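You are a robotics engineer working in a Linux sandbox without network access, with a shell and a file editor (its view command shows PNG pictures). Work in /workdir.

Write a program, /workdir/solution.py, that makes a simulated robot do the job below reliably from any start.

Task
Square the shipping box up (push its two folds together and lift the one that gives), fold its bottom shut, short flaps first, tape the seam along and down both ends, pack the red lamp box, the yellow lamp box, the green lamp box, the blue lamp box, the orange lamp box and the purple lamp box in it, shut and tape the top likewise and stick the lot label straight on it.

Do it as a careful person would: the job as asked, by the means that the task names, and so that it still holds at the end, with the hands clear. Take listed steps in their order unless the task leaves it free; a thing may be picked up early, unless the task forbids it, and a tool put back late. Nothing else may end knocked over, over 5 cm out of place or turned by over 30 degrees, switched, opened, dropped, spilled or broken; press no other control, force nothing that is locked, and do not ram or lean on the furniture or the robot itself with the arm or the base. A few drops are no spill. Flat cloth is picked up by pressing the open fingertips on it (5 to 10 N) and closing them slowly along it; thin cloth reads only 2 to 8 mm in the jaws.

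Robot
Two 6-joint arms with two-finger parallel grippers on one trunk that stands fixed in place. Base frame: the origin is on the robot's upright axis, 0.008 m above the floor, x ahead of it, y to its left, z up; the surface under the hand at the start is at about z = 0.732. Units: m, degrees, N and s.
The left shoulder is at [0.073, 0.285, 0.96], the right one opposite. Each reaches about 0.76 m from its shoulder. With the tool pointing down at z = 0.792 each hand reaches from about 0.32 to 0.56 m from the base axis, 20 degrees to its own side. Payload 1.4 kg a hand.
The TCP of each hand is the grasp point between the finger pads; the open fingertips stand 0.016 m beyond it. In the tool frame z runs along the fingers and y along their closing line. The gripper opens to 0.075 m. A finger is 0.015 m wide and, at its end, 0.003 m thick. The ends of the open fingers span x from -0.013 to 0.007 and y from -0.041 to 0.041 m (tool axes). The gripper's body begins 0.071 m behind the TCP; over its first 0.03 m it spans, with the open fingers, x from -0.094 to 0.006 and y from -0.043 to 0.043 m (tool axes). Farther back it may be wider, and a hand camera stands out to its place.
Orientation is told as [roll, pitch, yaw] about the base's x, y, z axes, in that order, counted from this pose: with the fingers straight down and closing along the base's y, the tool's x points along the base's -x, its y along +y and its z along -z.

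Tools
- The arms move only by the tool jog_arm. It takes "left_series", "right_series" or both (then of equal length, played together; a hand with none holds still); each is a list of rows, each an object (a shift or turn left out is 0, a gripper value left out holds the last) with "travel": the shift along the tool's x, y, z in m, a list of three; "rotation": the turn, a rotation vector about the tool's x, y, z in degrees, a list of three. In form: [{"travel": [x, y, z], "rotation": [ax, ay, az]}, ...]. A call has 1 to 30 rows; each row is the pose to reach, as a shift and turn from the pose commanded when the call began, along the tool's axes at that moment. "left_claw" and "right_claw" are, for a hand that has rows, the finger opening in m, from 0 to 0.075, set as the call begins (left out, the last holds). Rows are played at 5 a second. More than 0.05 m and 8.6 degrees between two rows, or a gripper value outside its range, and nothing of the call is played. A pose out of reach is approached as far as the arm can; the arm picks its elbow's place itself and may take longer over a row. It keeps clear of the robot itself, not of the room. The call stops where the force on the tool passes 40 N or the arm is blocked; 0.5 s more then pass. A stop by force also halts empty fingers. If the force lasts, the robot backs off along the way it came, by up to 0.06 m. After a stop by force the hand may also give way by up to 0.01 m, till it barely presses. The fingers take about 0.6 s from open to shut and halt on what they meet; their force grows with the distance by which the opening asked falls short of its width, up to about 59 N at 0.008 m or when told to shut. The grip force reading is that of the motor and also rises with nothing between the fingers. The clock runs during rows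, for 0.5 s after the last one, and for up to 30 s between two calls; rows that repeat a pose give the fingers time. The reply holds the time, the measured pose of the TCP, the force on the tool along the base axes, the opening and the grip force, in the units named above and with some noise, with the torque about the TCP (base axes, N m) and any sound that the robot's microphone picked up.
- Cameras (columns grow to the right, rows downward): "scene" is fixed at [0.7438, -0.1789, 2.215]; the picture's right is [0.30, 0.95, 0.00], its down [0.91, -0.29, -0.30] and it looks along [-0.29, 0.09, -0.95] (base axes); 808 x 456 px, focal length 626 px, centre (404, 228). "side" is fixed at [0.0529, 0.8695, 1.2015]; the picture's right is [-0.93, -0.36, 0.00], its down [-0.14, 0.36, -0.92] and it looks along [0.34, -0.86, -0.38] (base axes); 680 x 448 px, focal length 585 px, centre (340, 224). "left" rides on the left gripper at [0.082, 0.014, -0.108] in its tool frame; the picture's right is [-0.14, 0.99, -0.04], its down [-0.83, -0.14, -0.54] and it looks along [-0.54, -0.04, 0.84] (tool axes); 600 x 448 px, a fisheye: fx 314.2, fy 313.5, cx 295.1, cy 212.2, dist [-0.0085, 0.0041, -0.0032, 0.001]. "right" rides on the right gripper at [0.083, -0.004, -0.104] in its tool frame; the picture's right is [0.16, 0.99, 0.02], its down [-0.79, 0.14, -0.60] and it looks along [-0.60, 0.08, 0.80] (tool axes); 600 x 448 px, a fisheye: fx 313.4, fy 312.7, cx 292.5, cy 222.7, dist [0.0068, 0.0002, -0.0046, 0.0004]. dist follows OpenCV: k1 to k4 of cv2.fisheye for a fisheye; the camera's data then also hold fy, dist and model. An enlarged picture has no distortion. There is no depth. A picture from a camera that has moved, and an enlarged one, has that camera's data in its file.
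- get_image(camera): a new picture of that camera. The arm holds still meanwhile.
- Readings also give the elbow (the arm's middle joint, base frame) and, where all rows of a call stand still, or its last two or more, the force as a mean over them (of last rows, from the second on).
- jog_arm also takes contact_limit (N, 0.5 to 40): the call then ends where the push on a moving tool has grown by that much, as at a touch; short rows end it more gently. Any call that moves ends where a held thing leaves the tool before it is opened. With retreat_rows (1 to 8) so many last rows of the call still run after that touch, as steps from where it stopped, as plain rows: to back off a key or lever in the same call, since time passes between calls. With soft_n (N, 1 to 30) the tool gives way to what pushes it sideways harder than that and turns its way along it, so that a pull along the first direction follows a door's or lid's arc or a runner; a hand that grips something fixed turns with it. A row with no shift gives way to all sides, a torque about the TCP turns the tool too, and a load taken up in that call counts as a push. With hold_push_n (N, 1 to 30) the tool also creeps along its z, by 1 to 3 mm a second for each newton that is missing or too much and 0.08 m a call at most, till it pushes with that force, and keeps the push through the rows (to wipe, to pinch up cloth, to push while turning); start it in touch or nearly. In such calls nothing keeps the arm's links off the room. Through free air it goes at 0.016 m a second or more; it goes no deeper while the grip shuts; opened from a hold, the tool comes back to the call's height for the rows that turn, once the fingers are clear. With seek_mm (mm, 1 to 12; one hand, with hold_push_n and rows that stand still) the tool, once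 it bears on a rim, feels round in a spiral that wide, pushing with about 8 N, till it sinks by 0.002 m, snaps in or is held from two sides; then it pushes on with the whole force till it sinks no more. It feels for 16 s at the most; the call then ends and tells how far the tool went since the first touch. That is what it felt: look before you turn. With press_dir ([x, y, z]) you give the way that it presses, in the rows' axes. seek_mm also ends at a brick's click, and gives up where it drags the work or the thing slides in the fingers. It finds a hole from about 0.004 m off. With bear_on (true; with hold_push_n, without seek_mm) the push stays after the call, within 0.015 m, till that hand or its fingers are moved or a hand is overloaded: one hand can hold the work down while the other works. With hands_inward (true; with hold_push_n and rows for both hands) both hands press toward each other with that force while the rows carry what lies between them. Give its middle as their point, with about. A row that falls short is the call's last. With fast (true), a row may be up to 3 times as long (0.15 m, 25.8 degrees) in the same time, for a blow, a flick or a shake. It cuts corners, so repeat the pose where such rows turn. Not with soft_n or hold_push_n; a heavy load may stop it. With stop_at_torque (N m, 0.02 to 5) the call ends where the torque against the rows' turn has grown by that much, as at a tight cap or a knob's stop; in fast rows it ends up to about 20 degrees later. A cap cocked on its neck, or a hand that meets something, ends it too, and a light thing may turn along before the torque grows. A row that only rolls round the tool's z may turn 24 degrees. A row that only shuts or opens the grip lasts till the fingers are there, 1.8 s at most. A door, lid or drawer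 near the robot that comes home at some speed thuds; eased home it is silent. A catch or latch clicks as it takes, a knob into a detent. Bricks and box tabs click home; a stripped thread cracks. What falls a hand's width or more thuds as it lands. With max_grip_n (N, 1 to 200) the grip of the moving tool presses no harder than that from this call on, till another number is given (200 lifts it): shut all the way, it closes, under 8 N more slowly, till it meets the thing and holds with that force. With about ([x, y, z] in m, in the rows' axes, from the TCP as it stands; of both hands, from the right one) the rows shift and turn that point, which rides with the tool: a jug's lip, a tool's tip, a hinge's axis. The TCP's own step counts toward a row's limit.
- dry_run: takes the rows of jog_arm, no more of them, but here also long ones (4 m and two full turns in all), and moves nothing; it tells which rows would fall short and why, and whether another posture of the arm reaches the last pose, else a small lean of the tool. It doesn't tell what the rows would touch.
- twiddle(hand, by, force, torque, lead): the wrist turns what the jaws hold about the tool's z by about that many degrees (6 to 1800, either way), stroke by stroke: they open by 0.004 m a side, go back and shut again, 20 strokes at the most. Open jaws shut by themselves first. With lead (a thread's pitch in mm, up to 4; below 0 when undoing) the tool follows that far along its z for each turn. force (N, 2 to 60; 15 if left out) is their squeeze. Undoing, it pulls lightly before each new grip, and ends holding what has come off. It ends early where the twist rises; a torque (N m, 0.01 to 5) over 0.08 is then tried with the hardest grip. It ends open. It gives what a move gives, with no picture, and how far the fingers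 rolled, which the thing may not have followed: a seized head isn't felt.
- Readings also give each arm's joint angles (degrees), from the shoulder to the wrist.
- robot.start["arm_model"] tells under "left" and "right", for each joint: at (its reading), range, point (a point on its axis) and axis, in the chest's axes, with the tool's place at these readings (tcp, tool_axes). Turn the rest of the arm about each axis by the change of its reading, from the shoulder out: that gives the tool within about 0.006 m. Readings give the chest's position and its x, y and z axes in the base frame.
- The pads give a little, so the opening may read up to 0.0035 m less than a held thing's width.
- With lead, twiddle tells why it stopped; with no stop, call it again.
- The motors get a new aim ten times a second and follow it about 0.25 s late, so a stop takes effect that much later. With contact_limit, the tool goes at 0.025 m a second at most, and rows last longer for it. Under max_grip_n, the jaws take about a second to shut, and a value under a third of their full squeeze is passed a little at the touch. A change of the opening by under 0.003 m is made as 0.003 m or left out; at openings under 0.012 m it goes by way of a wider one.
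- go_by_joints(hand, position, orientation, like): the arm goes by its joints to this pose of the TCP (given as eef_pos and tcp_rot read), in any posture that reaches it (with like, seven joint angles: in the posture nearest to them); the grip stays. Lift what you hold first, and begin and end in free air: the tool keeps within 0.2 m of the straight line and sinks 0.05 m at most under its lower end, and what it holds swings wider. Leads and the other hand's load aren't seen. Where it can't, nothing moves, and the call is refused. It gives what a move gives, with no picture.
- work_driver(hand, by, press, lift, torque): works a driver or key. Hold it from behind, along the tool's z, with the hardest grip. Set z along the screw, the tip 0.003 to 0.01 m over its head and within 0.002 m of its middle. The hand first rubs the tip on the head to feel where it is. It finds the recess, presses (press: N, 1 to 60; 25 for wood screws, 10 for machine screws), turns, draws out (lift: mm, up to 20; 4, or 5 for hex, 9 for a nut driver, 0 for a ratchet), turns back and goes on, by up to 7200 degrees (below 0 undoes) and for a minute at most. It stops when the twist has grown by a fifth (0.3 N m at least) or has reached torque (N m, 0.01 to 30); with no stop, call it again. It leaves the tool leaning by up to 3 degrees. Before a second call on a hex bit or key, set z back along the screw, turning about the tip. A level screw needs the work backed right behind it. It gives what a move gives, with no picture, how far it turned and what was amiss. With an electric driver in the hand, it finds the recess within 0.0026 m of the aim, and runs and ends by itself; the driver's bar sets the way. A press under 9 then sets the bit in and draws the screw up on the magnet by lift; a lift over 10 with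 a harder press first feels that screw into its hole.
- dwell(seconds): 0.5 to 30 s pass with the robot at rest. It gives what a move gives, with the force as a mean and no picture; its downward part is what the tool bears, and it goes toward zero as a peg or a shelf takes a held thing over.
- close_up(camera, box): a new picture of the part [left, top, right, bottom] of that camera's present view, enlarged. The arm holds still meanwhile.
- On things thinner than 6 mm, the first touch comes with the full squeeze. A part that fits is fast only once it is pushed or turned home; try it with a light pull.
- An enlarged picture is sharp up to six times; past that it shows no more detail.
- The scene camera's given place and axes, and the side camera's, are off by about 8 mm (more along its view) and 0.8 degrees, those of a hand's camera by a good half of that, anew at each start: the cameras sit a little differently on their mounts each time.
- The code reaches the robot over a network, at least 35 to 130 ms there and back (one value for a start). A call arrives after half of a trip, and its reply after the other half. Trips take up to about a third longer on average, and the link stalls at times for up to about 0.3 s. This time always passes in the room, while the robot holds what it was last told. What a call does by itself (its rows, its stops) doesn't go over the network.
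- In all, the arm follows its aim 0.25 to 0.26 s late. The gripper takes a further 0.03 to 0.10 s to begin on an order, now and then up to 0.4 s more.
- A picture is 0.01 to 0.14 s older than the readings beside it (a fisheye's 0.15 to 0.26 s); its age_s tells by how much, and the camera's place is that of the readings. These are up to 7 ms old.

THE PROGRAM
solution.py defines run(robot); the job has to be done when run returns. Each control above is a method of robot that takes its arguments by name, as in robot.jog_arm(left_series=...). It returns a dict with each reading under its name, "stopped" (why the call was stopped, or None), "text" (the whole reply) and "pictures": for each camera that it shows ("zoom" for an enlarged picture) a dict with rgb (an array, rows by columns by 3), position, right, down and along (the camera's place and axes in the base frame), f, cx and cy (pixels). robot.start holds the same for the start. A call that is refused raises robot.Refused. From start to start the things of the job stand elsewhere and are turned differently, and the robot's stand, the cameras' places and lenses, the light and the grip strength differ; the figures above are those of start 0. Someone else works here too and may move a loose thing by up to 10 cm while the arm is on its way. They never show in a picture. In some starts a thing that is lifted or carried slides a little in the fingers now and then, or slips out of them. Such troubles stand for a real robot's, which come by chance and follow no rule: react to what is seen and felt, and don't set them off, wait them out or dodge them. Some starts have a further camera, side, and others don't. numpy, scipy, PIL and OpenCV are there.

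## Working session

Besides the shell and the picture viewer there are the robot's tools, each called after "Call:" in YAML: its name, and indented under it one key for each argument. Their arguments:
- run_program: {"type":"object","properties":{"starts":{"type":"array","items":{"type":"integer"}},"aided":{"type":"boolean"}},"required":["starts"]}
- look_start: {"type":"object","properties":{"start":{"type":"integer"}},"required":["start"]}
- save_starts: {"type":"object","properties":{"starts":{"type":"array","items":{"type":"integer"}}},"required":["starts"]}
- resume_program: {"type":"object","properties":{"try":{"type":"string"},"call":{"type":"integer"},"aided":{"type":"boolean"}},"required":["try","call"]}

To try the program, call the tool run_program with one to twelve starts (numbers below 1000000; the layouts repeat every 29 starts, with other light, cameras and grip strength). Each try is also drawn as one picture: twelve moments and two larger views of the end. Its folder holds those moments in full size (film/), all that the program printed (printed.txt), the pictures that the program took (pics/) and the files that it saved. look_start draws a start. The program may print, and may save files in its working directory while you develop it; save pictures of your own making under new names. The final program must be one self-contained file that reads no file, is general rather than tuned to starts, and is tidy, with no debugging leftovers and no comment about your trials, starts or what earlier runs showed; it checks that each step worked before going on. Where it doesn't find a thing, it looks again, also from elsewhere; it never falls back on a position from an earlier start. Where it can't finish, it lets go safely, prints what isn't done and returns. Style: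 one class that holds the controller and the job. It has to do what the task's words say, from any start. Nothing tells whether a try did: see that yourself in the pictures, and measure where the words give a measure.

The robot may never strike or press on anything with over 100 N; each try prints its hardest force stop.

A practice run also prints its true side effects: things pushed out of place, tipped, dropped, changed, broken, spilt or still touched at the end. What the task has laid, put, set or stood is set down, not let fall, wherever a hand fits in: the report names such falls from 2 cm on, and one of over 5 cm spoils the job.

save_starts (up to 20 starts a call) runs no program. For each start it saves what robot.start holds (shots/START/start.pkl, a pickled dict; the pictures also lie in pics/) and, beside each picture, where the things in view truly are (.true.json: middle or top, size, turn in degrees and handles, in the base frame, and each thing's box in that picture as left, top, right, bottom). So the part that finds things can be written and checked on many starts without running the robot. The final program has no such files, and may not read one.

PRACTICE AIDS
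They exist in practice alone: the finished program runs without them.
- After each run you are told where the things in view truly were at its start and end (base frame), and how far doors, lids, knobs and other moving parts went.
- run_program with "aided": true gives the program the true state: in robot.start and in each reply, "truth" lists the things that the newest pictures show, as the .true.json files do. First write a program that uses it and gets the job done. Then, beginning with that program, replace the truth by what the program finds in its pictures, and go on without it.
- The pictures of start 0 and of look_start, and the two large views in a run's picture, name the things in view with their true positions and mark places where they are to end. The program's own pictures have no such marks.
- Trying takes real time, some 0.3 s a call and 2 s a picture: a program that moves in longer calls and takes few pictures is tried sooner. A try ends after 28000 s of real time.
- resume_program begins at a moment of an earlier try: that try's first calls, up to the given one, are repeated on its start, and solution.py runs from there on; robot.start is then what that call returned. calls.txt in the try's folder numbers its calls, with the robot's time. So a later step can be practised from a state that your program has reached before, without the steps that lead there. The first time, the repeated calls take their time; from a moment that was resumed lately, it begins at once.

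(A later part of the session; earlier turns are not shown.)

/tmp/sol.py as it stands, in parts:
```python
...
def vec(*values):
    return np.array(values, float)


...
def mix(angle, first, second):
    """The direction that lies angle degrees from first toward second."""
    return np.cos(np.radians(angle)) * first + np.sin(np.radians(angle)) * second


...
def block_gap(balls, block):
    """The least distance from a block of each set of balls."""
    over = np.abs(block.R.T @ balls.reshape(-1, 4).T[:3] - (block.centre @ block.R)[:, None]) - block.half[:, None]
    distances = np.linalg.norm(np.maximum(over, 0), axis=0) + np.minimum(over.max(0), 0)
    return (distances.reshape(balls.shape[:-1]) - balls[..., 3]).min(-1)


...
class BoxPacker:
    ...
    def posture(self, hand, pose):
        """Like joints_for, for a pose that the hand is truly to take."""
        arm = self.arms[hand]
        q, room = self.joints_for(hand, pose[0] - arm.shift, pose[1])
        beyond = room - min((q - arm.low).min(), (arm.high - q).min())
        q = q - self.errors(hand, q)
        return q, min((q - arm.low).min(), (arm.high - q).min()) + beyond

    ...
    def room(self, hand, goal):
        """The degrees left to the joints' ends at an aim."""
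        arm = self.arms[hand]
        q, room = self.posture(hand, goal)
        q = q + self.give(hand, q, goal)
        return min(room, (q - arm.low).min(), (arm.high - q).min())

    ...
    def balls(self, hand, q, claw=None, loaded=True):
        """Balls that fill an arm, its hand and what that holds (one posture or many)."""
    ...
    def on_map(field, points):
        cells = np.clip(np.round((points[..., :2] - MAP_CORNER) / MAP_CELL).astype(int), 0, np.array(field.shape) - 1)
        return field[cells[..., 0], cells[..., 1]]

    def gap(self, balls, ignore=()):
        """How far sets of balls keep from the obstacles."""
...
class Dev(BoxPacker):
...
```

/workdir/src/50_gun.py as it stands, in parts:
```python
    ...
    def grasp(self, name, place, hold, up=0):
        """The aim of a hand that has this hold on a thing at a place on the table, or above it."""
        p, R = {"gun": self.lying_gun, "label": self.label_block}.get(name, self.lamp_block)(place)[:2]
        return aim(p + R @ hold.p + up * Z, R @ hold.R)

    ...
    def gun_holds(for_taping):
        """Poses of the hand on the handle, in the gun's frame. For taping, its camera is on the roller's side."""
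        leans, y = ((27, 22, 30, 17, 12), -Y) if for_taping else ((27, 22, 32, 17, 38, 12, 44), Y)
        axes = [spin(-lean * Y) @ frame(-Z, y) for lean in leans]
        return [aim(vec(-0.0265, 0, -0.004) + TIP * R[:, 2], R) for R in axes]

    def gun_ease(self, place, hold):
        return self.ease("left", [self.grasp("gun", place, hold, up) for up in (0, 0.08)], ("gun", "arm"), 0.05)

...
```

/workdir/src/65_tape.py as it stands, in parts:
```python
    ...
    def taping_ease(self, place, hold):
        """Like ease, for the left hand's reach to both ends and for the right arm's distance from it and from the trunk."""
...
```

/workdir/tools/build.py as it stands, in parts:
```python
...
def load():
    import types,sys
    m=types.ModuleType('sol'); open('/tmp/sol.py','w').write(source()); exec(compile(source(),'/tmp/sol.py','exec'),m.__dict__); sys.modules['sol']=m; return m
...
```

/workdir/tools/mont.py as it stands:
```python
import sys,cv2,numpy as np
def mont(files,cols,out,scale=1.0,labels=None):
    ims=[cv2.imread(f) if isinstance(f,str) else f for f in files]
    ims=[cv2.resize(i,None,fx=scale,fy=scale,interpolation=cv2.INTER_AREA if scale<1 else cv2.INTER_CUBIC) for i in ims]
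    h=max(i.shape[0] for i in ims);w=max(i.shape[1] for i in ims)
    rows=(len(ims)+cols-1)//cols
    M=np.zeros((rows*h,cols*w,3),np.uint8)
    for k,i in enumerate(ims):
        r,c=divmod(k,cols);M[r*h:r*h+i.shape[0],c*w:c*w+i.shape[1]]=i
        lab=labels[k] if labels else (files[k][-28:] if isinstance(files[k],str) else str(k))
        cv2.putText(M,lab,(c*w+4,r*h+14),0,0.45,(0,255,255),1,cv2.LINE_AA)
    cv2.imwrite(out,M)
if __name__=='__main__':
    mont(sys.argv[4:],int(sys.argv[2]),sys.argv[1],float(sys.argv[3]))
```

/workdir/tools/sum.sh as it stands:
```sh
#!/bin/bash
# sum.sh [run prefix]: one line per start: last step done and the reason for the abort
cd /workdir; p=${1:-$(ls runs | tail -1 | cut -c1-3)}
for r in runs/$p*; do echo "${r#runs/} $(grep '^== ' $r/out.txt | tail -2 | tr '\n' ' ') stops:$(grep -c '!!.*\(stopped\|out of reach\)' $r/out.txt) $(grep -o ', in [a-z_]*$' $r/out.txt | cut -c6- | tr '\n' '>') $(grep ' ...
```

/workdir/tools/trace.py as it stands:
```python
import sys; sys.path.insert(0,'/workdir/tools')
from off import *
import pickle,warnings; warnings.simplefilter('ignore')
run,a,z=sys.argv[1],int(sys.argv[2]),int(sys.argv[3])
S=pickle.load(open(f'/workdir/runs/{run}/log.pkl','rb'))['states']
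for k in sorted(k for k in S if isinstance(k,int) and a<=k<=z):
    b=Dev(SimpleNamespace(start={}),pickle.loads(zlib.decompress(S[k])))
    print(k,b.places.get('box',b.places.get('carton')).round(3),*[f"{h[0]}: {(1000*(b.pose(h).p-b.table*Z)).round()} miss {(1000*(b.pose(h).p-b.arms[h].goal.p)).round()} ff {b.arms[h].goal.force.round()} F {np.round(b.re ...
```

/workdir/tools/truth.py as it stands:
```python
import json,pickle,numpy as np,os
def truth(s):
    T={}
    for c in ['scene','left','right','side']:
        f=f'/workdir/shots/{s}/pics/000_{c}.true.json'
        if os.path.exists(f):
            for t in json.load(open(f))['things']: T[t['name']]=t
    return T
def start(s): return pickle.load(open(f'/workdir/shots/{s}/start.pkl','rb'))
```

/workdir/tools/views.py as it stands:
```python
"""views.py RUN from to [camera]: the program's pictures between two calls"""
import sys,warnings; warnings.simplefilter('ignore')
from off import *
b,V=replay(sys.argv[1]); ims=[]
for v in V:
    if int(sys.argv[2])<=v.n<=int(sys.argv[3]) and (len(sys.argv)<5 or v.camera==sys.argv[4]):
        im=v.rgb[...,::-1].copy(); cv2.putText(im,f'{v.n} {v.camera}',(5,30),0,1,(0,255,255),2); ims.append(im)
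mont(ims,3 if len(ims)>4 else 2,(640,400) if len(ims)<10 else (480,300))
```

```bash
cd /workdir; bash tools/sum.sh 124; for s in 126 173 177 179; do echo "=========== $s"; tail -42 runs/124_start$s/out.txt | grep -v '^    \|^  File' | cut -c1-260; done
```

```text
124_start126 == [448] t=900.0 s16 == [512] t=1004.5 end  stops:1 insist>tape_right_end>insist>bring_gun>take_gun>take> RuntimeError: the left hand gets no hold of the gun
124_start169 == [513] t=1027.1 s19 == [513] t=1027.1 end  stops:0  
124_start173 == [399] t=810.4 s16 == [413] t=832.5 end  stops:3 play>play>play>expect> RuntimeError: a move was cut short: stopped in row 1 (left hand): the force on the tool passed its limit at 43 N (the readings are from after the stop
124_start174 == [539] t=1130.2 s19 == [539] t=1130.2 end  stops:0  
124_start175 == [529] t=1118.5 s19 == [529] t=1118.5 end  stops:0  
124_start176 == [528] t=1046.7 s19 == [528] t=1046.7 end  stops:0  
124_start177 == [440] t=861.0 s15 == [457] t=898.3 end  stops:1 run>main>see_through>shut_flaps>insist> RuntimeError: the right flap doesn't fold
124_start178 == [559] t=1196.3 s19 == [559] t=1196.3 end  stops:0  
124_start179 == [163] t=357.1 s5 == [245] t=467.5 end  stops:0 run>main>see_through>insist>lay_strip>insist> RuntimeError: the tape doesn't stick on the right end
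124_start180 == [572] t=1203.7 s19 == [572] t=1203.7 end  stops:0  
124_start181 == [537] t=1129.3 s19 == [537] t=1129.3 end  stops:0  
124_start182 == [512] t=1053.6 s19 == [512] t=1053.6 end  stops:0  
=========== 126
   box [  0.456   0.057 -68.941  91.292  -1.343  89.759  90.     90.   ] 1.04
   miss left [-8. 11. -1.]
  [439] (0, 90, 90, 90) T: [0.528, 0.088, 0.79] -68.0 90 in [0.456, 0.059, 0.74] th [88.8] bt=-1 fb=90 ft=82 lb=89 lt=89 rt=89
   box [  0.455   0.057 -68.664  90.866  -0.803  89.789  90.     90.   ] 1.06
   box [  0.455   0.057 -68.755  91.111  89.668  89.672  90.     90.   ] 1.08
   miss left [ -5. -14.  -3.]
  [446] (90, 90, 90, 90) T: [0.528, 0.088, 0.79] -68.0 90 in [0.456, 0.059, 0.74] th [88.8, 91.2] bt=90 ft=90 lt=90 rt=90

== [448] t=900.0 s16
   done: fold its top shut cpu 2
   box [  0.456   0.056 -68.728  92.075  89.774  90.123  90.     90.   ] 0.92
   taping ease 0.8660852107296199 -0.8660254037844387
   gun ease -0.6370863406196751
[462] !! stopped in row 3 (left hand): the held thing left the tool; the commanded pose is now the measured one
   FALLEN ('left', 'gun') [0.4989 0.3179 0.7939]
   box [  0.455   0.055 -69.082  92.401  89.764  90.133  90.     90.   ] 0.91
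   taping ease 0.8819880289770717 -0.8660254037844387
   gun ease -1.0078445829937415
[483] reach (travel) -33.4 left [-20.  63.  13. 107.  79. -91.]
   seat [-0.001   0.0002 -0.      0.0498  4.3813  0.5772] 0.87
   box [  0.455   0.055 -69.046  92.504  89.732  90.135  90.     90.   ] 0.91
[492] reach (travel) -8.3 left [-35.  70.  25.  95.  61.  73.]
ABORT s = self.insist(partial(self.tape_right_end, hold), "the tape doesn't stick on the right end", 4)
RuntimeError: the left hand gets no hold of the gun


== [512] t=1004.5 end
=========== 173
   box [  0.455   0.084 -71.526  92.037  -0.418  56.      0.784   1.06 ] 1.01
   box [  0.454   0.083 -71.273  92.389  -0.203  56.     -0.138  56.077] 1.07
   miss right [-7.  0.  1.]
  [379] (0, 56, 0, 56) T: [0.525, 0.11, 0.788] -71.0 90 in [0.452, 0.085, 0.738] th [87.4, 92.6] bt=0 fb=90 ft=0 lb=89 lt=100
   box [  0.454   0.083 -71.351  92.382  -0.227  56.     -0.091  55.99 ] 1.01
   box [  0.459   0.069 -68.631  92.197  -1.878  90.     -0.126  89.515] 0.99
   miss right [-9. -7.  1.]
  [384] (0, 90, 0, 90) T: [0.528, 0.098, 0.788] -69.0 90 in [0.456, 0.071, 0.738] th [87.4, 92.6] bt=-1 ft=0 lb=89 lt=84 rt=94
   box [  0.458   0.069 -68.126  91.383  -1.465  90.     39.095  89.974] 1.05
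   miss left [-0.  4.  8.]
  [387] (0, 90, 40, 90) T: [0.528, 0.097, 0.788] -68.0 90 in [0.457, 0.069, 0.738] th [88.6, 91.4] bt=-1 ft=33 lb=89 lt=86 rt=94
   box [  0.459   0.06  -60.585  91.932  -1.247  90.     89.978  89.898] 1.0
   miss left [-5. -0. -4.]
  [390] (0, 90, 90, 90) T: [0.525, 0.099, 0.788] -61.0 90 in [0.458, 0.062, 0.738] th [88.6] bt=-1 fb=90 ft=90 lb=89 lt=90 rt=90
   box [  0.459   0.061 -60.509  91.187  -1.51   90.     90.     89.804] 1.08
   box [  0.46    0.061 -60.385  91.339  89.973  90.     90.     89.97 ] 1.1
   miss left [ -5. -17.  -1.]
  [397] (90, 90, 90, 90) T: [0.525, 0.099, 0.788] -61.0 90 in [0.458, 0.062, 0.738] th [88.6, 91.4] bt=90 ft=90 lt=90 rt=90

== [399] t=810.4 s16
   done: fold its top shut cpu 2
   box [  0.459   0.061 -60.501  91.148  89.884  90.     90.     89.476] 1.0
   taping ease 0.05027738669361762 -0.8910065241883678
   gun ease 0.4706159873800907
[405] !! stopped in row 7 (left hand): the force on the tool passed its limit at 40 N (the readings are from after the stop); the commanded pose is now the measured one
[408] !! stopped in row 1 (left hand): the force on the tool passed its limit at 45 N (the readings are from after the stop); the commanded pose is now the measured one
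[411] !! stopped in row 1 (left hand): the force on the tool passed its limit at 43 N (the readings are from after the stop); the commanded pose is now the measured one
ABORT lution.py", line 436, in play
RuntimeError: a move was cut short: stopped in row 1 (left hand): the force on the tool passed its limit at 43 N (the readings are from after the stop); the commanded pose is now the measured one


== [413] t=832.5 end
=========== 177
   done: pack the purple lamp box cpu 1
[432] reach (travel) -15.4 right [ 52.  54.  14.  99.  96. -65.]
   box [  0.429   0.053 -60.229  92.704   3.378   0.391   0.7     3.088] 0.99
   apart 0.2291666053910326
   box [  0.446   0.092 -73.79   92.455   3.297  -0.277   0.66    4.909] 0.98

== [440] t=861.0 s15
   done: slide the box back cpu 17
   box [  0.448   0.093 -74.096  92.892   3.11    0.331   1.903   4.851] 1.05
   box [  0.448   0.092 -73.934  92.69    1.657  56.      1.42    4.117] 1.02
   miss left [22.  2. 23.]
  [444] (0, 56, 0, 0) T: [0.523, 0.115, 0.79] -74.0 90 in [0.449, 0.093, 0.741] th [87.4, 92.6] bb=90 bt=0 fb=90 ft=0 rt=61
   AGAIN: the right flap doesn't fold
   box [  0.442   0.103 -75.336  93.115   2.089  56.      2.205   3.53 ] 0.98
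   box [  0.436   0.133 -78.27   92.956   1.105  56.      2.039   3.043] 0.83
   miss left [12. -4. 11.]
  [449] (0, 56, 0, 0) T: [0.512, 0.151, 0.79] -78.0 90 in [0.437, 0.135, 0.741] th [87.4, 92.6] bb=90 bt=0 fb=90 ft=0 rt=60
   AGAIN: the right flap doesn't fold
   box [  0.431   0.167 -79.238  93.018   1.285  56.      1.512   1.665] 0.98
   box [  0.432   0.167 -79.463  93.16    1.643  56.      2.273   1.472] 1.0
   box [  0.432   0.201 -82.786  93.147   1.326  56.      1.843   1.715] 1.0
   miss left [11. -4.  9.]
  [456] (0, 56, 0, 0) T: [0.509, 0.215, 0.79] -82.0 90 in [0.433, 0.205, 0.741] th [87.4, 92.5] bb=90 bt=0 fb=90 ft=0 rt=58
   AGAIN: the right flap doesn't fold
ABORT Traceback (most recent call last):
RuntimeError: the right flap doesn't fold


== [457] t=898.3 end
=========== 179
   roll [ 1.   6.1 -0.2] 0.59 up 0
[198] reach -22.4 left [ 55.  58.  14.  62. 162.  63.]
   press [-4.  5.  0.] [11. -4. -7.] 2
 -44 -48 -48 -48 -41 -32 -24 -15[208] reach -12.0 left [ 54.  54.  14.  64. 162.  62.]
 -10[209] reach -12.8 left [ 54.  54.  14.  64. 162.  62.]
[210] !! heard: snap
[210] reach -17.9 left [ 53.  43.  14.  62. 159.  66.]
   box [  0.471   0.047 -64.052  88.274  90.     90.     89.674  89.483] 1.0
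   AGAIN: the tape doesn't stick on the right end
   seat [ 0.0011 -0.0001  0.     -0.0096 -1.6348 -0.7249] 0.66
   roll [ 0.9  6.2 -0.4] 0.59 up 0
[215] reach -20.6 left [ 54.  58.  14.  60. 162.  61.]
   press [-5.  4. -2.] [14. -5. -7.] 2
 -45 -48 -48 -48 -44 -32 -24 -18 2[227] reach -16.4 left [ 53.  43.  14.  61. 158.  65.]
   box [  0.477   0.051 -64.148  87.722  90.     90.     89.705  89.349] 0.98
   AGAIN: the tape doesn't stick on the right end
   seat [ 0.0011  0.0001  0.      0.0182 -0.8543 -1.0817] 0.68
   roll [ 0.7  8.1 -0.5] 0.54 up 0
[232] reach -18.4 left [ 54.  58.  14.  58. 162.  59.]
   press [-4.  4.  1.] [17. -4. -8.] 2
 -43 -49 -50 -50 -42 -35 -26 -17 -10[244] reach -14.9 left [ 52.  43.  14.  59. 159.  63.]
   box [  0.483   0.055 -64.284  87.674  90.     90.     89.731  89.508] 0.94
   AGAIN: the tape doesn't stick on the right end
ABORT Traceback (most recent call last):
RuntimeError: the tape doesn't stick on the right end


== [245] t=467.5 end
```

```bash
cd /workdir; sed -n '/ s3$/,/AGAIN/p' runs/124_start179/out.txt | cut -c1-220; echo; grep -n "gun ease\|taping ease" runs/124_start*/out.txt | cut -c10-70 | paste - - - - | cut -c1-250
```

```text
== [121] t=236.2 s3
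   done: square the box up cpu 19
  [126] carried T: [0.327, 0.007, 0.897] -70.0 65 in [0.372, 0.023, 0.975] th [90.1, 89.9] bb=-1 fb=0 lb=0 rb=0
  [128] set T: [0.324, 0.009, 0.874] -70.0 65 in [0.371, 0.025, 0.951] th [90.1, 89.9] bb=-1 fb=0 lb=0 rb=0
[  0.4455   0.0499 -69.4138  90.    ]
   box [  0.446   0.051 -70.259  87.59    0.233   0.62    0.764   1.192] 0.99

== [133] t=279.9 s4
   done: stand it on its head cpu 17
[134] reach (travel) -3.8 left [-29. -18.  88.  90.  90.  -0.]
   box [  0.446   0.051 -70.483  87.602   1.166  -0.602   0.811   1.01 ] 1.0
   box [  0.444   0.054 -70.252  89.006   1.671  56.     -0.241   0.896] 1.01
   miss left [ 4. -1.  2.]
  [137] (0, 56, 0, 0) T: [0.371, 0.029, 0.881] -70.0 90 in [0.443, 0.055, 0.931] th [89.3, 90.7] bb=0 fb=0 lb=0 rb=107 rt=0
   box [  0.443   0.056 -70.145  89.071   1.659  56.     -0.46    1.324] 0.97
   box [  0.448   0.052 -69.278  87.955   1.49   56.     -0.04   56.008] 1.07
   miss right [-6. -2.  2.]
  [143] (0, 56, 0, 56) T: [0.374, 0.028, 0.881] -69.0 90 in [0.446, 0.055, 0.931] th [88.0, 92.0] bb=0 fb=0 lb=112 lt=0 rb=54
[144] reach -14.6 right [42. 63. 14. 81. 78. 32.]
   box [  0.454   0.048 -70.154  88.246   1.081  56.      0.572  55.986] 1.03
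   box [  0.455   0.045 -69.211  87.363  -0.225  90.      0.32   89.391] 1.05
   miss right [-0. -2. -1.]
  [148] (0, 90, 0, 90) T: [0.38, 0.021, 0.881] -69.0 90 in [0.452, 0.048, 0.931] th [87.4, 92.6] bb=0 fb=0 lb=91 lt=0 rb=100
   box [  0.456   0.046 -69.281  87.171  -1.229  90.     40.19   89.974] 1.05
   miss left [-3. -2. -2.]
  [151] (0, 90, 40, 90) T: [0.381, 0.021, 0.881] -69.0 90 in [0.453, 0.048, 0.931] th [87.4, 92.6] bb=44 fb=-1 lb=91 lt=0 rb=100
   box [  0.455   0.038 -63.338  87.145  -1.097  90.     89.67   89.897] 1.01
   miss left [-5.  4. -1.]
  [154] (0, 90, 90, 90) T: [0.384, 0.005, 0.881] -63.0 90 in [0.453, 0.04, 0.931] th [88.0, 92.0] bb=90 fb=-1 lb=89 lt=0 rb=89
   box [  0.454   0.037 -63.093  87.734   0.1    90.     89.985  89.638] 1.01
   box [  0.458   0.039 -63.279  88.114  89.957  90.     89.923  89.917] 1.01
   miss left [ -5. -16.   2.]
  [161] (90, 90, 90, 90) T: [0.386, 0.006, 0.881] -63.0 90 in [0.454, 0.04, 0.931] th [88.0, 92.0] bb=90 fb=90 lb=90 rb=90

== [163] t=357.1 s5
   done: fold its bottom shut cpu 2
   box [  0.46    0.04  -63.367  88.315  90.     90.     89.765  89.429] 1.02
   taping ease -16.986961923010693 -0.9781476007338056
   gun ease 1.0
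   box [  0.463   0.041 -63.291  88.099  90.     90.     89.685  89.557] 1.0
[176] reach (travel) -173.8 left [-33.  38.  14. 121.  78. 105.]
   seat [ 0.0002 -0.0001  0.      0.0332 -1.4815 -0.4604] 0.63
   roll [ 0.6  5.8 -0.1] 0.57 up 0
[181] reach -23.7 left [ 55.  58.  14.  64. 163.  65.]
   press [-3.  2.  2.] [ 8. -4. -8.] 1
 -42 -46 -49 -49 -41 -35 -24[190] reach -4.2 left [ 55.  51.  21.  61. 162.  63.]
 -16[191] reach -13.7 left [ 55.  54.  14.  66. 162.  63.]
 -6[192] reach -13.7 left [ 55.  54.  14.  66. 162.  63.]
[193] !! heard: snap
[193] reach -19.0 left [ 54.  43.  14.  63. 160.  68.]
   box [  0.467   0.043 -63.685  88.29   90.     90.     89.653  89.525] 1.0
   AGAIN: the tape doesn't stick on the right end

start126/out.txt:56:   taping ease 0.7059378784761041 -0.9271	start126/out.txt:57:   gun ease -11.075955995186808	start126/out.txt:177:   taping ease 0.8660852107296199 -0.866	start126/out.txt:178:   gun ease -0.6370863406196751
start126/out.txt:182:   taping ease 0.8819880289770717 -0.866	start126/out.txt:183:   gun ease -1.0078445829937415	start169/out.txt:52:   taping ease 0.5087319236638997 -0.9781	start169/out.txt:53:   gun ease 1.0
start169/out.txt:157:   taping ease 0.3416290499492476 -0.866	start169/out.txt:158:   gun ease 0.9388420276444567	start173/out.txt:53:   taping ease 0.5910470563604852 -0.9563	start173/out.txt:54:   gun ease -8.607986559921988
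start173/out.txt:162:   taping ease 0.05027738669361762 -0.89	start173/out.txt:163:   gun ease 0.4706159873800907	start174/out.txt:55:   taping ease 0.9468493035713843 -0.9271	start174/out.txt:56:   gun ease 1.0
start174/out.txt:157:   taping ease 0.7337088173961538 -0.866	start174/out.txt:158:   gun ease 1.0	start175/out.txt:53:   taping ease 0.06473260287863361 -0.956	start175/out.txt:54:   gun ease 1.0
start175/out.txt:160:   taping ease 0.5608210058363122 -0.866	start175/out.txt:161:   gun ease 1.0	start176/out.txt:54:   taping ease 0.8998104154184635 -0.9563	start176/out.txt:55:   gun ease 0.987589107358414
start176/out.txt:159:   taping ease 0.7161058263891723 -0.866	start176/out.txt:160:   gun ease 1.0	start177/out.txt:52:   taping ease 0.6777909113465455 -0.8910	start177/out.txt:53:   gun ease 1.0
start178/out.txt:62:   taping ease -15.304381894479395 -0.978	start178/out.txt:63:   gun ease 1.0	start178/out.txt:173:   taping ease 0.604646693989956 -0.8660	start178/out.txt:174:   gun ease 1.0
start179/out.txt:52:   taping ease -16.986961923010693 -0.978	start179/out.txt:53:   gun ease 1.0	start180/out.txt:53:   taping ease -0.5062240992468983 -0.978	start180/out.txt:54:   gun ease -1.9195531427494223
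start180/out.txt:167:   taping ease 0.7518664389242767 -0.866	start180/out.txt:168:   gun ease 1.0	start181/out.txt:53:   taping ease 0.8736107042902764 -0.9781	start181/out.txt:54:   gun ease 1.0
start181/out.txt:162:   taping ease -0.025251331289961598 -0.	start181/out.txt:163:   gun ease 1.0	start182/out.txt:52:   taping ease 1 -0.9563047559630355	start182/out.txt:53:   gun ease 0.995319096957666
start182/out.txt:157:   taping ease 0.6794901895589547 -0.866	start182/out.txt:158:   gun ease 0.8677976094943973		
```

```bash
cd /workdir; ./py tools/mont.py view/a.png 2 1 runs/124_start{126,173,177,179}/film/11_*.png
```

```text
(no output)
```

View /workdir/view/a.png

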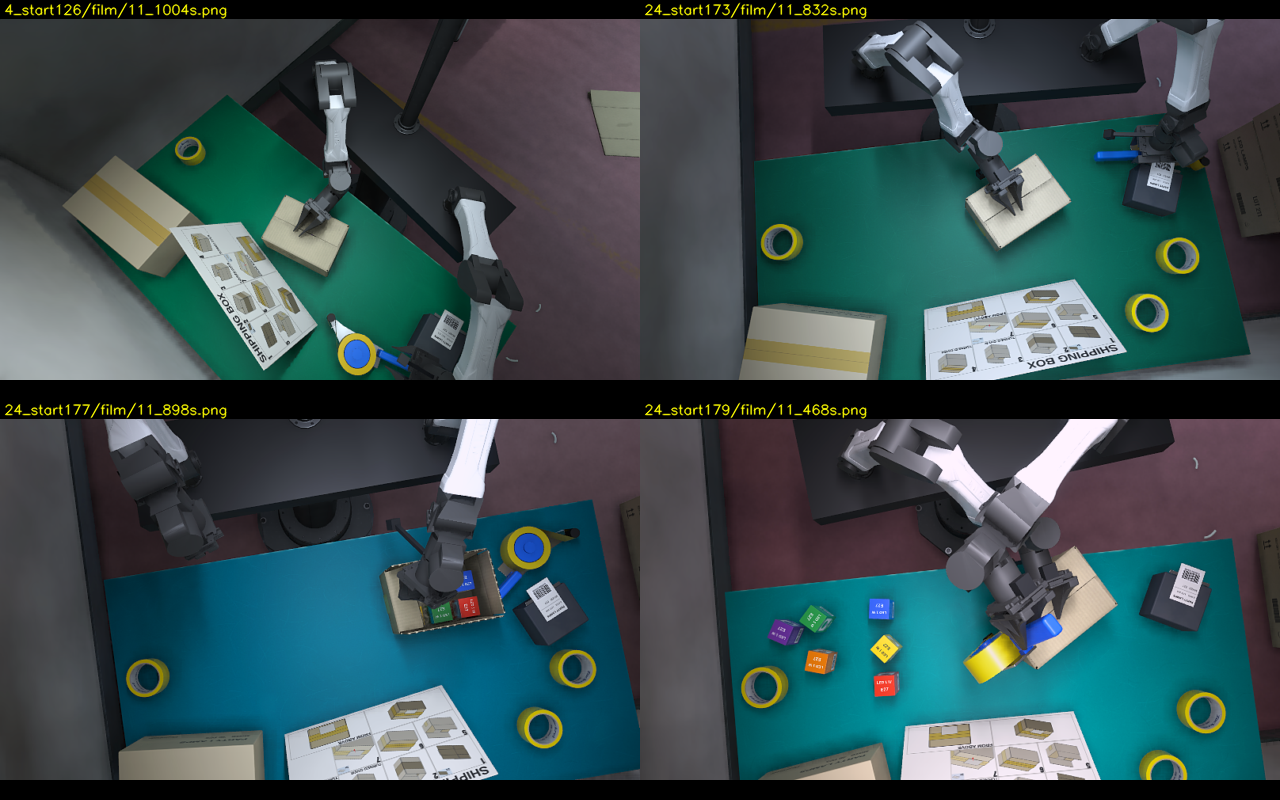

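```bash
cd /workdir; cat >> tools/off.py <<'E'
import warnings; warnings.simplefilter('ignore')
def state(run,k):
    S=pickle.load(open(f'/workdir/runs/{run}/log.pkl','rb'))['states']; k=S[k] if isinstance(k,str) else max(i for i in S if isinstance(i,int) and i<=k)
    return Dev(SimpleNamespace(start={}),pickle.loads(zlib.decompress(S[k])))
def gaps(b,h,q,claw=None):
    B=b.balls(h,q,claw)[...,2:,:]; g={n:round(1000*min(block_gap(B,x).min() for x in bl)) for n,bl in b.obstacles.items()}; g['clutter']=round(1000*b.gap(B,list(b.obstacles)).min())
    return {k:v for k,v in g.items() if v<25}
E
cat > /tmp/c42.py <<'E'
import sys; sys.path.insert(0,'/workdir/tools')
from off import *
def rep(b,place):
    print(' place',place)
    for t in (True,False):
        for h in b.gun_holds(t):
            g=b.grasp('gun',place,h); print('   ',t,round(np.degrees(np.arccos(-h.R[2,2]))),round(b.gun_ease(place,h),2),'room',round(b.room('left',g)),round(b.room('left',b.grasp('gun',place,h,.08))),{k:v for k,v in gaps(b,'left',b.posture('left',g)[0],.05).items() if k not in('gun','table')})
b=state('124_start173',400); rep(b,b.places['gun']); b=state('124_start173',404); print(b.places['gun'], b.arms['left'].goal.R[2,2], b.places['label'])
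b=state('124_start126',449); rep(b,b.places['gun'])
b=state('124_start126',500); rep(b,b.places['gun'])
E
./py /tmp/c42.py; ./py tools/trace.py 124_start126 490 503 | cut -c1-130;  ./py tools/trace.py 124_start177 440 446 | cut -c1-130; cd tools; ../py views.py 124_start177 442 456
```

```text
 place [ 0.3352  0.4337 87.337 ]
    True 27 0.47 room 24 24 {'feeder': 0}
    True 22 0.47 room 21 21 {'feeder': 0}
    True 30 0.47 room 26 26 {'feeder': 0}
    True 17 0.43 room 19 19 {'feeder': 0}
    True 12 0.41 room 16 16 {'feeder': -1}
    False 27 0.48 room 38 44 {'label': 9, 'feeder': 0}
    False 22 0.52 room 40 46 {'label': 4, 'feeder': 1}
    False 32 0.28 room 37 43 {'label': 14, 'feeder': -1}
    False 17 0.3 room 41 48 {'label': -1, 'feeder': 0}
    False 38 0.03 room 36 42 {'label': 18, 'feeder': -3}
    False 12 0.49 room 43 48 {'label': 0, 'feeder': 0}
    False 44 -0.02 room 36 38 {'label': 23, 'feeder': -3}
[ 0.3352  0.4337 87.337 ] -0.9781476007338056 [   0.4046    0.4608 -111.5018    0.0752]
 place [ 0.4849  0.3412 86.1388]
    True 27 0.15 room 33 23 {'box': -2}
    True 22 0.63 room 31 24 {'box': 4}
    True 30 -0.67 room 34 23 {'box': -7}
    True 17 0.76 room 29 24 {'box': 8}
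    True 12 0.93 room 27 24 {'box': 13}
    False 27 -3.06 room 32 24 {'box': -23}
    False 22 -2.7 room 34 24 {'box': -20}
    False 32 -2.37 room 29 23 {'box': -18}
    False 17 -1.74 room 36 24 {'box': -14}
    False 38 -1.73 room 27 22 {'box': -14}
    False 12 -0.24 room 37 24 {'box': -5}
    False 44 -1.31 room 23 19 {'box': -11}
 place [  0.5133   0.4604 -66.5928]
    True 27 -1.0 room 19 7 {'feeder': -9}
    True 22 -0.84 room 21 8 {'feeder': -8}
    True 30 -1.11 room 17 6 {'feeder': -9}
    True 17 -0.24 room 22 10 {'feeder': -5}
    True 12 0.05 room 23 10 {'feeder': -3}
    False 27 0.78 room 20 9 {'feeder': 8}
    False 22 0.92 room 21 10 {'feeder': 12}
    False 32 0.64 room 17 8 {'feeder': 5}
    False 17 1.0 room 23 10 {'feeder': 17}
    False 38 0.37 room 15 5 {'feeder': 1}
    False 12 1.0 room 24 11 {'feeder': 22}
    False 44 -0.23 room 11 2 {'feeder': -2}
490 [  0.455   0.055 -69.082  92.401] l: [512. 485.  84.] miss [ 0.  2. -5.] ff [0. 0. 0.] F [-0.  0. -0.] r: [480.  47. 114.] mis
491 [  0.455   0.055 -69.082  92.401] l: [512. 485.  84.] miss [ 0.  2. -5.] ff [0. 0. 0.] F [-0.  0. -0.] r: [480.  47. 114.] mis
492 [  0.455   0.055 -69.046  92.504] l: [514. 478.  94.] miss [ 1. -1.  3.] ff [0. 0. 0.] F [ 3.  2. -0.] r: [480.  46. 114.] mis
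494 [  0.455   0.055 -69.046  92.504] l: [514. 478.  93.] miss [ 1. -0.  2.] ff [0. 0. 0.] F [0. 0. 0.] r: [480.  46. 114.] miss [
495 [  0.455   0.055 -69.046  92.504] l: [507. 478.  55.] miss [ 1.  1. 44.] ff [0. 0. 0.] F [ 1.  2. 12.] r: [480.  47. 114.] mis
498 [  0.455   0.055 -69.046  92.504] l: [506. 475.  88.] miss [-0. -2. -4.] ff [0. 0. 0.] F [ 0. -0. -2.] r: [480.  46. 114.] mis
499 [  0.455   0.055 -69.046  92.504] l: [506. 475.  87.] miss [-0. -2. -4.] ff [0. 0. 0.] F [ 0.  0. -0.] r: [480.  46. 114.] mis
501 [  0.455   0.055 -69.046  92.504] l: [506. 475.  87.] miss [-0. -2. -4.] ff [0. 0. 0.] F [-1. -0.  0.] r: [480.  46. 114.] mis
502 [  0.455   0.055 -69.046  92.504] l: [509. 478.  55.] miss [ 2.  2. 44.] ff [0. 0. 0.] F [-4. -2. 14.] r: [480.  46. 114.] mis
440 [  0.446   0.092 -73.79   92.455] l: [229. 406. 299.] miss [ 3. -1. -0.] ff [0. 0. 0.] F [ 1. -1. -1.] r: [ 247. -250.  289.] 
441 [  0.446   0.092 -73.79   92.455] l: [486. -42. 218.] miss [ 1. -2.  1.] ff [0. 0. 0.] F [-3.  3.  0.] r: [ 247. -250.  289.] 
442 [  0.446   0.092 -73.79   92.455] l: [486. -42. 218.] miss [ 1. -2.  1.] ff [0. 0. 0.] F [-3.  3.  0.] r: [ 247. -250.  289.] 
443 [  0.448   0.093 -74.096  92.892] l: [472.  16. 128.] miss [  8. -20.  23.] ff [ 0.  0. -5.] F [-1. -0.  7.] r: [ 247. -250.  
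444 [  0.448   0.093 -74.096  92.892] l: [472.  16. 128.] miss [  8. -20.  23.] ff [ 0.  0. -5.] F [-1. -0.  7.] r: [ 247. -250.  
445 [  0.448   0.092 -73.934  92.69 ] l: [468.  21. 211.] miss [-0.  0. -2.] ff [0. 0. 0.] F [ 3. -1.  1.] r: [ 247. -250.  289.] 
446 [  0.448   0.092 -73.934  92.69 ] l: [485. -41. 221.] miss [-1. -1.  3.] ff [0. 0. 0.] F [ 3. -2.  0.] r: [ 247. -250.  289.] 
```

View /workdir/view/a.png

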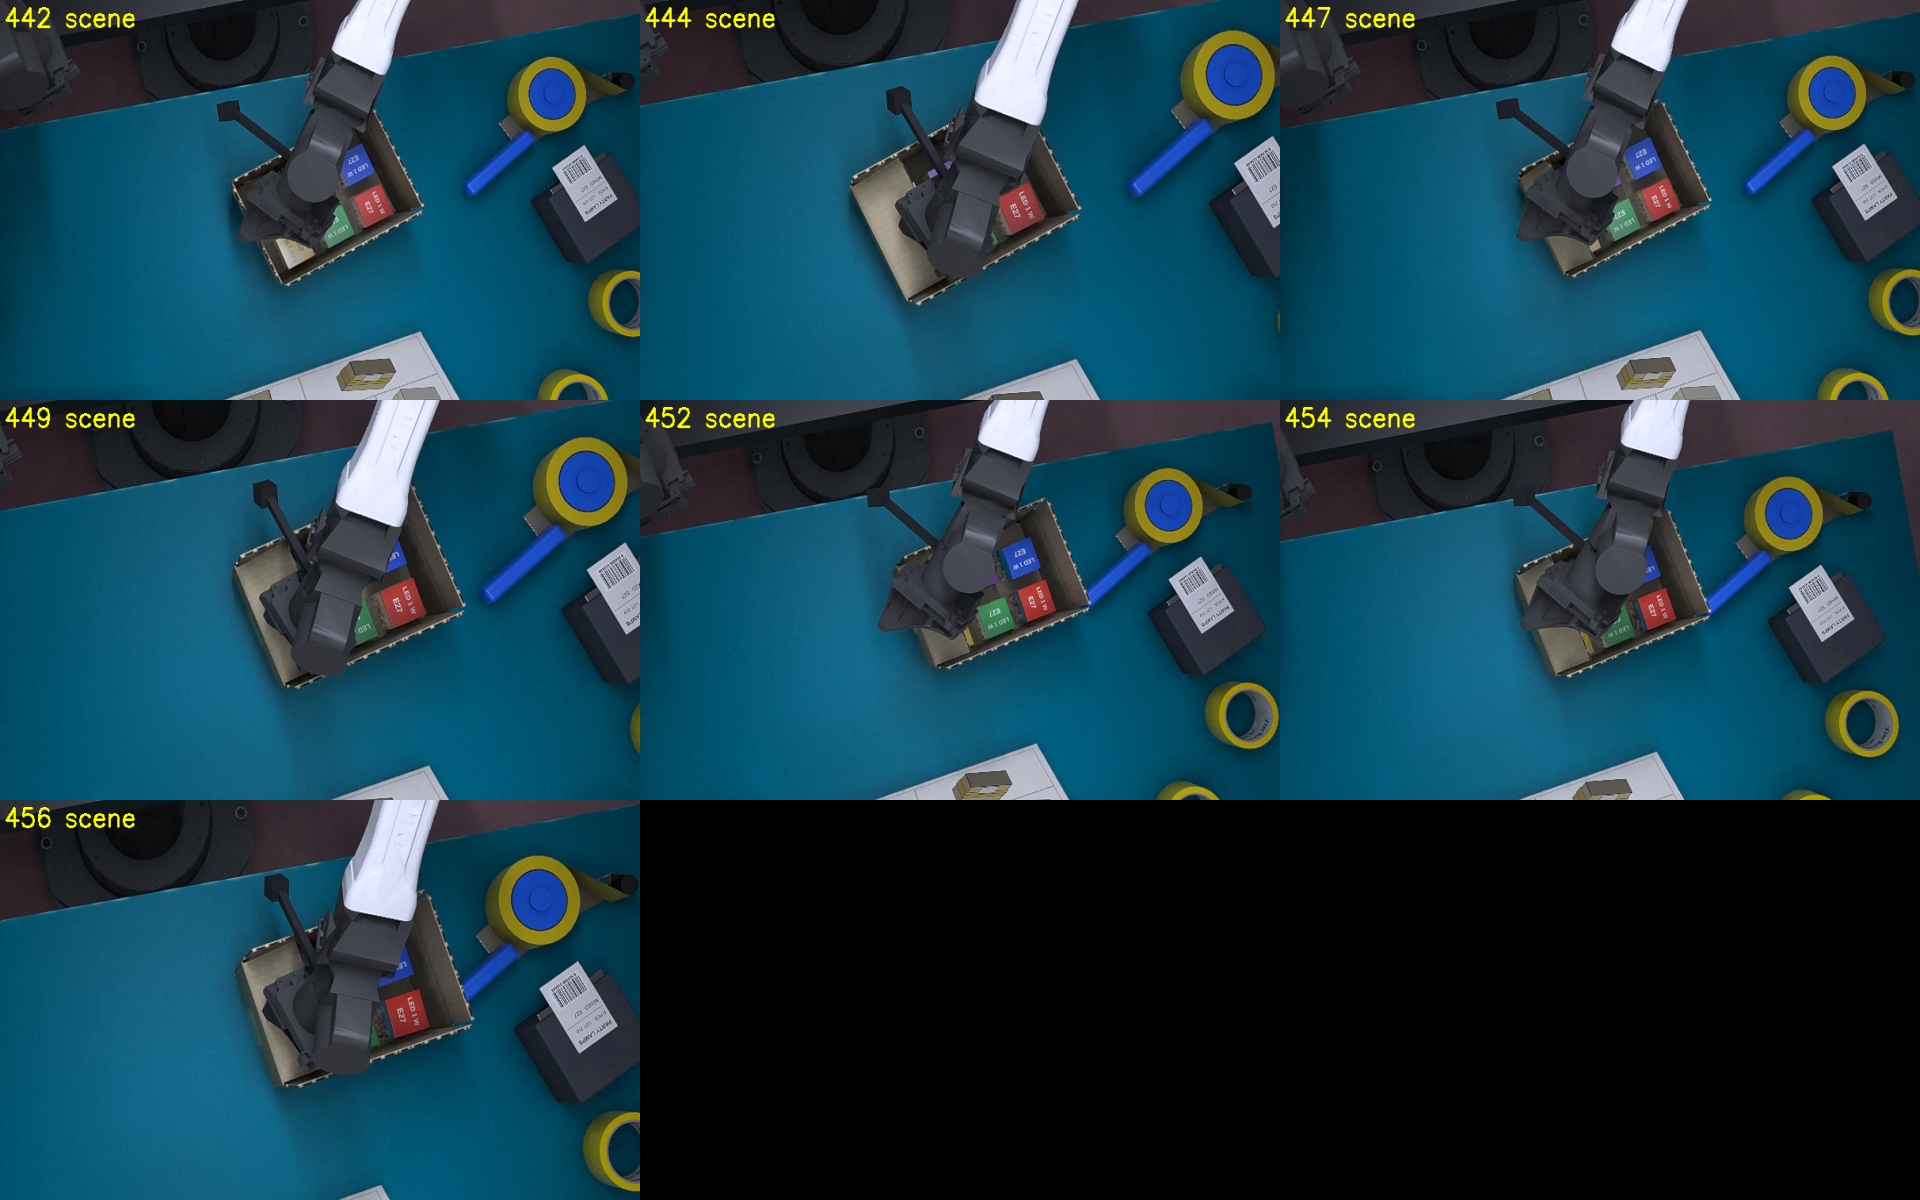

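```bash
cd /workdir; grep -H "AGAIN" runs/1{16,17,20,22,23,24}_*/out.txt | sed 's/runs.//; s/.out.txt: *AGAIN//' | sort | uniq -c | awk '{$1=$1};1' ; cat > /tmp/c43.py <<'E'
import sys,glob; sys.path.insert(0,'/workdir/tools')
from off import *
D={'s4':[],'s15':[]}
for d in sorted(glob.glob('/workdir/runs/12[0234]_*')):
    run=d.split('/')[-1]
    for a,z in (('s4','s5'),('s15','s16')):
        try: b0,b1=state(run,a),state(run,z)
        except KeyError: continue
        p=b1.places['box']; u=vec(*mix(p[2],X,Y)[:2],0,0)
        e=[max(b1.taping_ease(p+s*u,h) for h in b1.gun_holds(True)) for s in (-.03,-.015,0,.015,.03)]
        D[a].append(np.r_[p-b0.places['box']])
        if e[2]<.35: print(run,a,b0.places['box'].round(3),p.round(3),np.round(e,1),'inland',round(b1.on_map(b1.inland,p),3))
for k,v in D.items(): v=np.array(v); print(k,len(v),v.mean(0),v.std(0),v.min(0),v.max(0))
E
./py /tmp/c43.py
```

```text
1 116_start18: the tape doesn't stick on the right end
1 116_start20: the carton doesn't open
3 116_start22: the tape doesn't stick on the right end
1 116_start26: the tape doesn't stick on the right end
1 117_start16: the tape doesn't stick on the right end
1 117_start22/out.txt: 108 117 123 89 79 70 61 53 AGAIN: the tape doesn't stick on the left end
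1 117_start22/out.txt: 85 95 99 68 57 50 42 34 AGAIN: the tape doesn't stick on the left end
1 117_start22/out.txt: 96 105 111 77 68 59 52 51 AGAIN: the tape doesn't stick on the left end
1 117_start25: the short flaps don't stay down
1 117_start4/out.txt: 105 112 119 87 76 68 59 52 AGAIN: the tape doesn't stick on the left end
1 117_start4/out.txt: 118 125 130 98 88 80 72 64 AGAIN: the tape doesn't stick on the left end
1 117_start4/out.txt: 129 136 141 110 100 90 82 73 AGAIN: the tape doesn't stick on the left end
1 117_start4: the carton doesn't open
1 117_start5: the tape doesn't stick on the right end
2 120_start23: the carton doesn't open
1 122_start116: the tape doesn't go on in one piece
1 122_start116: the tape doesn't stick on the left end
1 122_start121: the tape doesn't stick on the right end
4 122_start126: the tape doesn't stick on the right end
1 122_start127: the carton doesn't open
4 122_start134: the tape doesn't go on in one piece
1 123_start116: the tape gun keeps sliding in the fingers
1 123_start170: the tape gun keeps sliding in the fingers
1 123_start172: the tape doesn't stick on the right end
1 124_start126: the tape doesn't stick on the right end
1 124_start174: the tape gun keeps sliding in the fingers
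3 124_start177: the right flap doesn't fold
3 124_start177: the tape doesn't stick on the right end
1 124_start178: the short flaps don't stay down
4 124_start179: the tape doesn't stick on the right end
1 124_start180: the tape doesn't stick on the right end
120_start12 s15 [  0.453   0.08  -74.627  92.299] [  0.447   0.061 -65.003  92.182] [ 0.3  0.3  0.3  0.3 -0.2] inland 0.145
120_start26 s15 [  0.453   0.081 -74.617  92.356] [  0.453   0.068 -61.082  91.821] [ 0.2  0.3  0.3 -0.1 -1.1] inland 0.22
120_start4 s4 [  0.439   0.043 -71.736  87.548] [  0.439   0.037 -68.156  86.503] [  0.8   0.7  -0.1 -13.1 -19.5] inland 0.1
122_start116 s4 [  0.44    0.07  -69.067  87.162] [  0.45    0.034 -64.851  92.315] [  0.8   0.2  -0.  -17.5 -24.1] inland 0.2
122_start121 s4 [  0.453   0.045 -75.529  88.085] [  0.451   0.033 -72.912  87.641] [ 0.2  0.3  0.  -0.9 -0.9] inland 0.106
122_start122 s4 [  0.453   0.05  -72.443  87.196] [  0.452   0.04  -67.237  88.592] [  0.9   0.5   0.3  -0.4 -14.2] inland 0.1
122_start122 s15 [  0.456   0.069 -74.234  92.767] [  0.459   0.05  -63.745  91.948] [ 0.3  0.3  0.3 -0.4 -1.3] inland 0.11
122_start127 s4 [  0.46    0.037 -76.181  88.089] [  0.46    0.026 -70.923  88.992] [  0.3   0.3   0.2  -0.3 -14.7] inland 0.105
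122_start129 s4 [  0.419   0.079 -63.227  87.706] [  0.43    0.045 -58.984  89.826] [  0.  -13.8 -20.1 -26.5 -32.9] inland 0.15
122_start129 s15 [  0.437   0.083 -69.911  89.793] [  0.44    0.06  -61.796  89.612] [ 0.1  0.1  0.1  0.1 -0.8] inland 0.16
122_start131 s4 [  0.47    0.041 -76.119  87.098] [  0.463   0.028 -72.3    88.455] [  1.    0.2   0.1  -0.7 -13.1] inland 0.096
122_start133 s15 [  0.447   0.077 -74.472  92.714] [  0.448   0.062 -61.876  91.527] [ 0.4  0.4  0.3 -0.1 -1.1] inland 0.12
122_start139 s4 [  0.43    0.064 -72.263  88.187] [  0.444   0.025 -64.185  89.659] [  0.4 -15.1 -21.5 -27.9 -34.4] inland 0.115
122_start144 s4 [  0.432   0.072 -68.218  88.898] [  0.439   0.052 -64.347  87.725] [  0.8   0.6  -0.2  -0.3 -17.5] inland 0.225
122_start144 s15 [  0.428   0.101 -65.842  92.4  ] [  0.426   0.089 -60.964  91.443] [0.1 0.1 0.  0.1 0.1] inland 0.21
123_start146 s4 [  0.43    0.062 -70.007  88.891] [  0.441   0.036 -62.68   88.915] [  0.4  -0.  -15.7 -22.2 -28.8] inland 0.109
123_start170 s4 [  0.431   0.067 -70.824  88.423] [  0.428   0.057 -67.995  87.132] [0.6 0.5 0.3 0.2 0. ] inland 0.16
123_start170 s15 [  0.422   0.085 -70.644  92.188] [  0.418   0.072 -60.284  91.264] [ 0.3  0.3  0.3  0.3 -0.1] inland 0.152
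124_start169 s15 [  0.437   0.104 -70.22   92.491] [  0.435   0.087 -60.091  90.786] [0.4 0.3 0.3 0.4 0.2] inland 0.21
124_start173 s15 [  0.455   0.083 -71.506  92.451] [  0.46    0.061 -60.385  91.339] [ 0.1  0.1  0.  -0.8 -1.7] inland 0.241
124_start178 s4 [  0.432   0.049 -75.663  88.253] [  0.442  -0.001 -72.13   88.445] [  0.1  -0.7 -14.6 -21.  -27.4] inland 0.1
124_start179 s4 [  0.446   0.051 -70.259  87.59 ] [  0.458   0.039 -63.279  88.114] [  0.5  -0.1 -17.5 -23.8 -30.3] inland 0.115
124_start180 s4 [  0.453   0.051 -70.704  87.688] [  0.448   0.031 -67.757  87.425] [  1.    0.3  -0.5  -0.6 -16.7] inland 0.1
124_start181 s15 [  0.423   0.113 -65.061  92.005] [  0.428   0.097 -53.141  91.471] [-6.1 -6.1 -0.   0.2  0. ] inland 0.12
s4 43 [-0.0021 -0.0135  2.7587 -0.6021] [0.0066 0.0101 2.0973 2.1633] [-0.0122 -0.0505 -0.9384 -9.0937] [ 0.0143 -0.0021  8.0779  5.153 ]
s15 40 [ 0.0005 -0.018   8.8184 -0.6278] [0.0037 0.0039 2.3325 0.8593] [-0.0062 -0.0264  4.7355 -2.6071] [ 0.0066 -0.0093 14.0637  1.8529]
```

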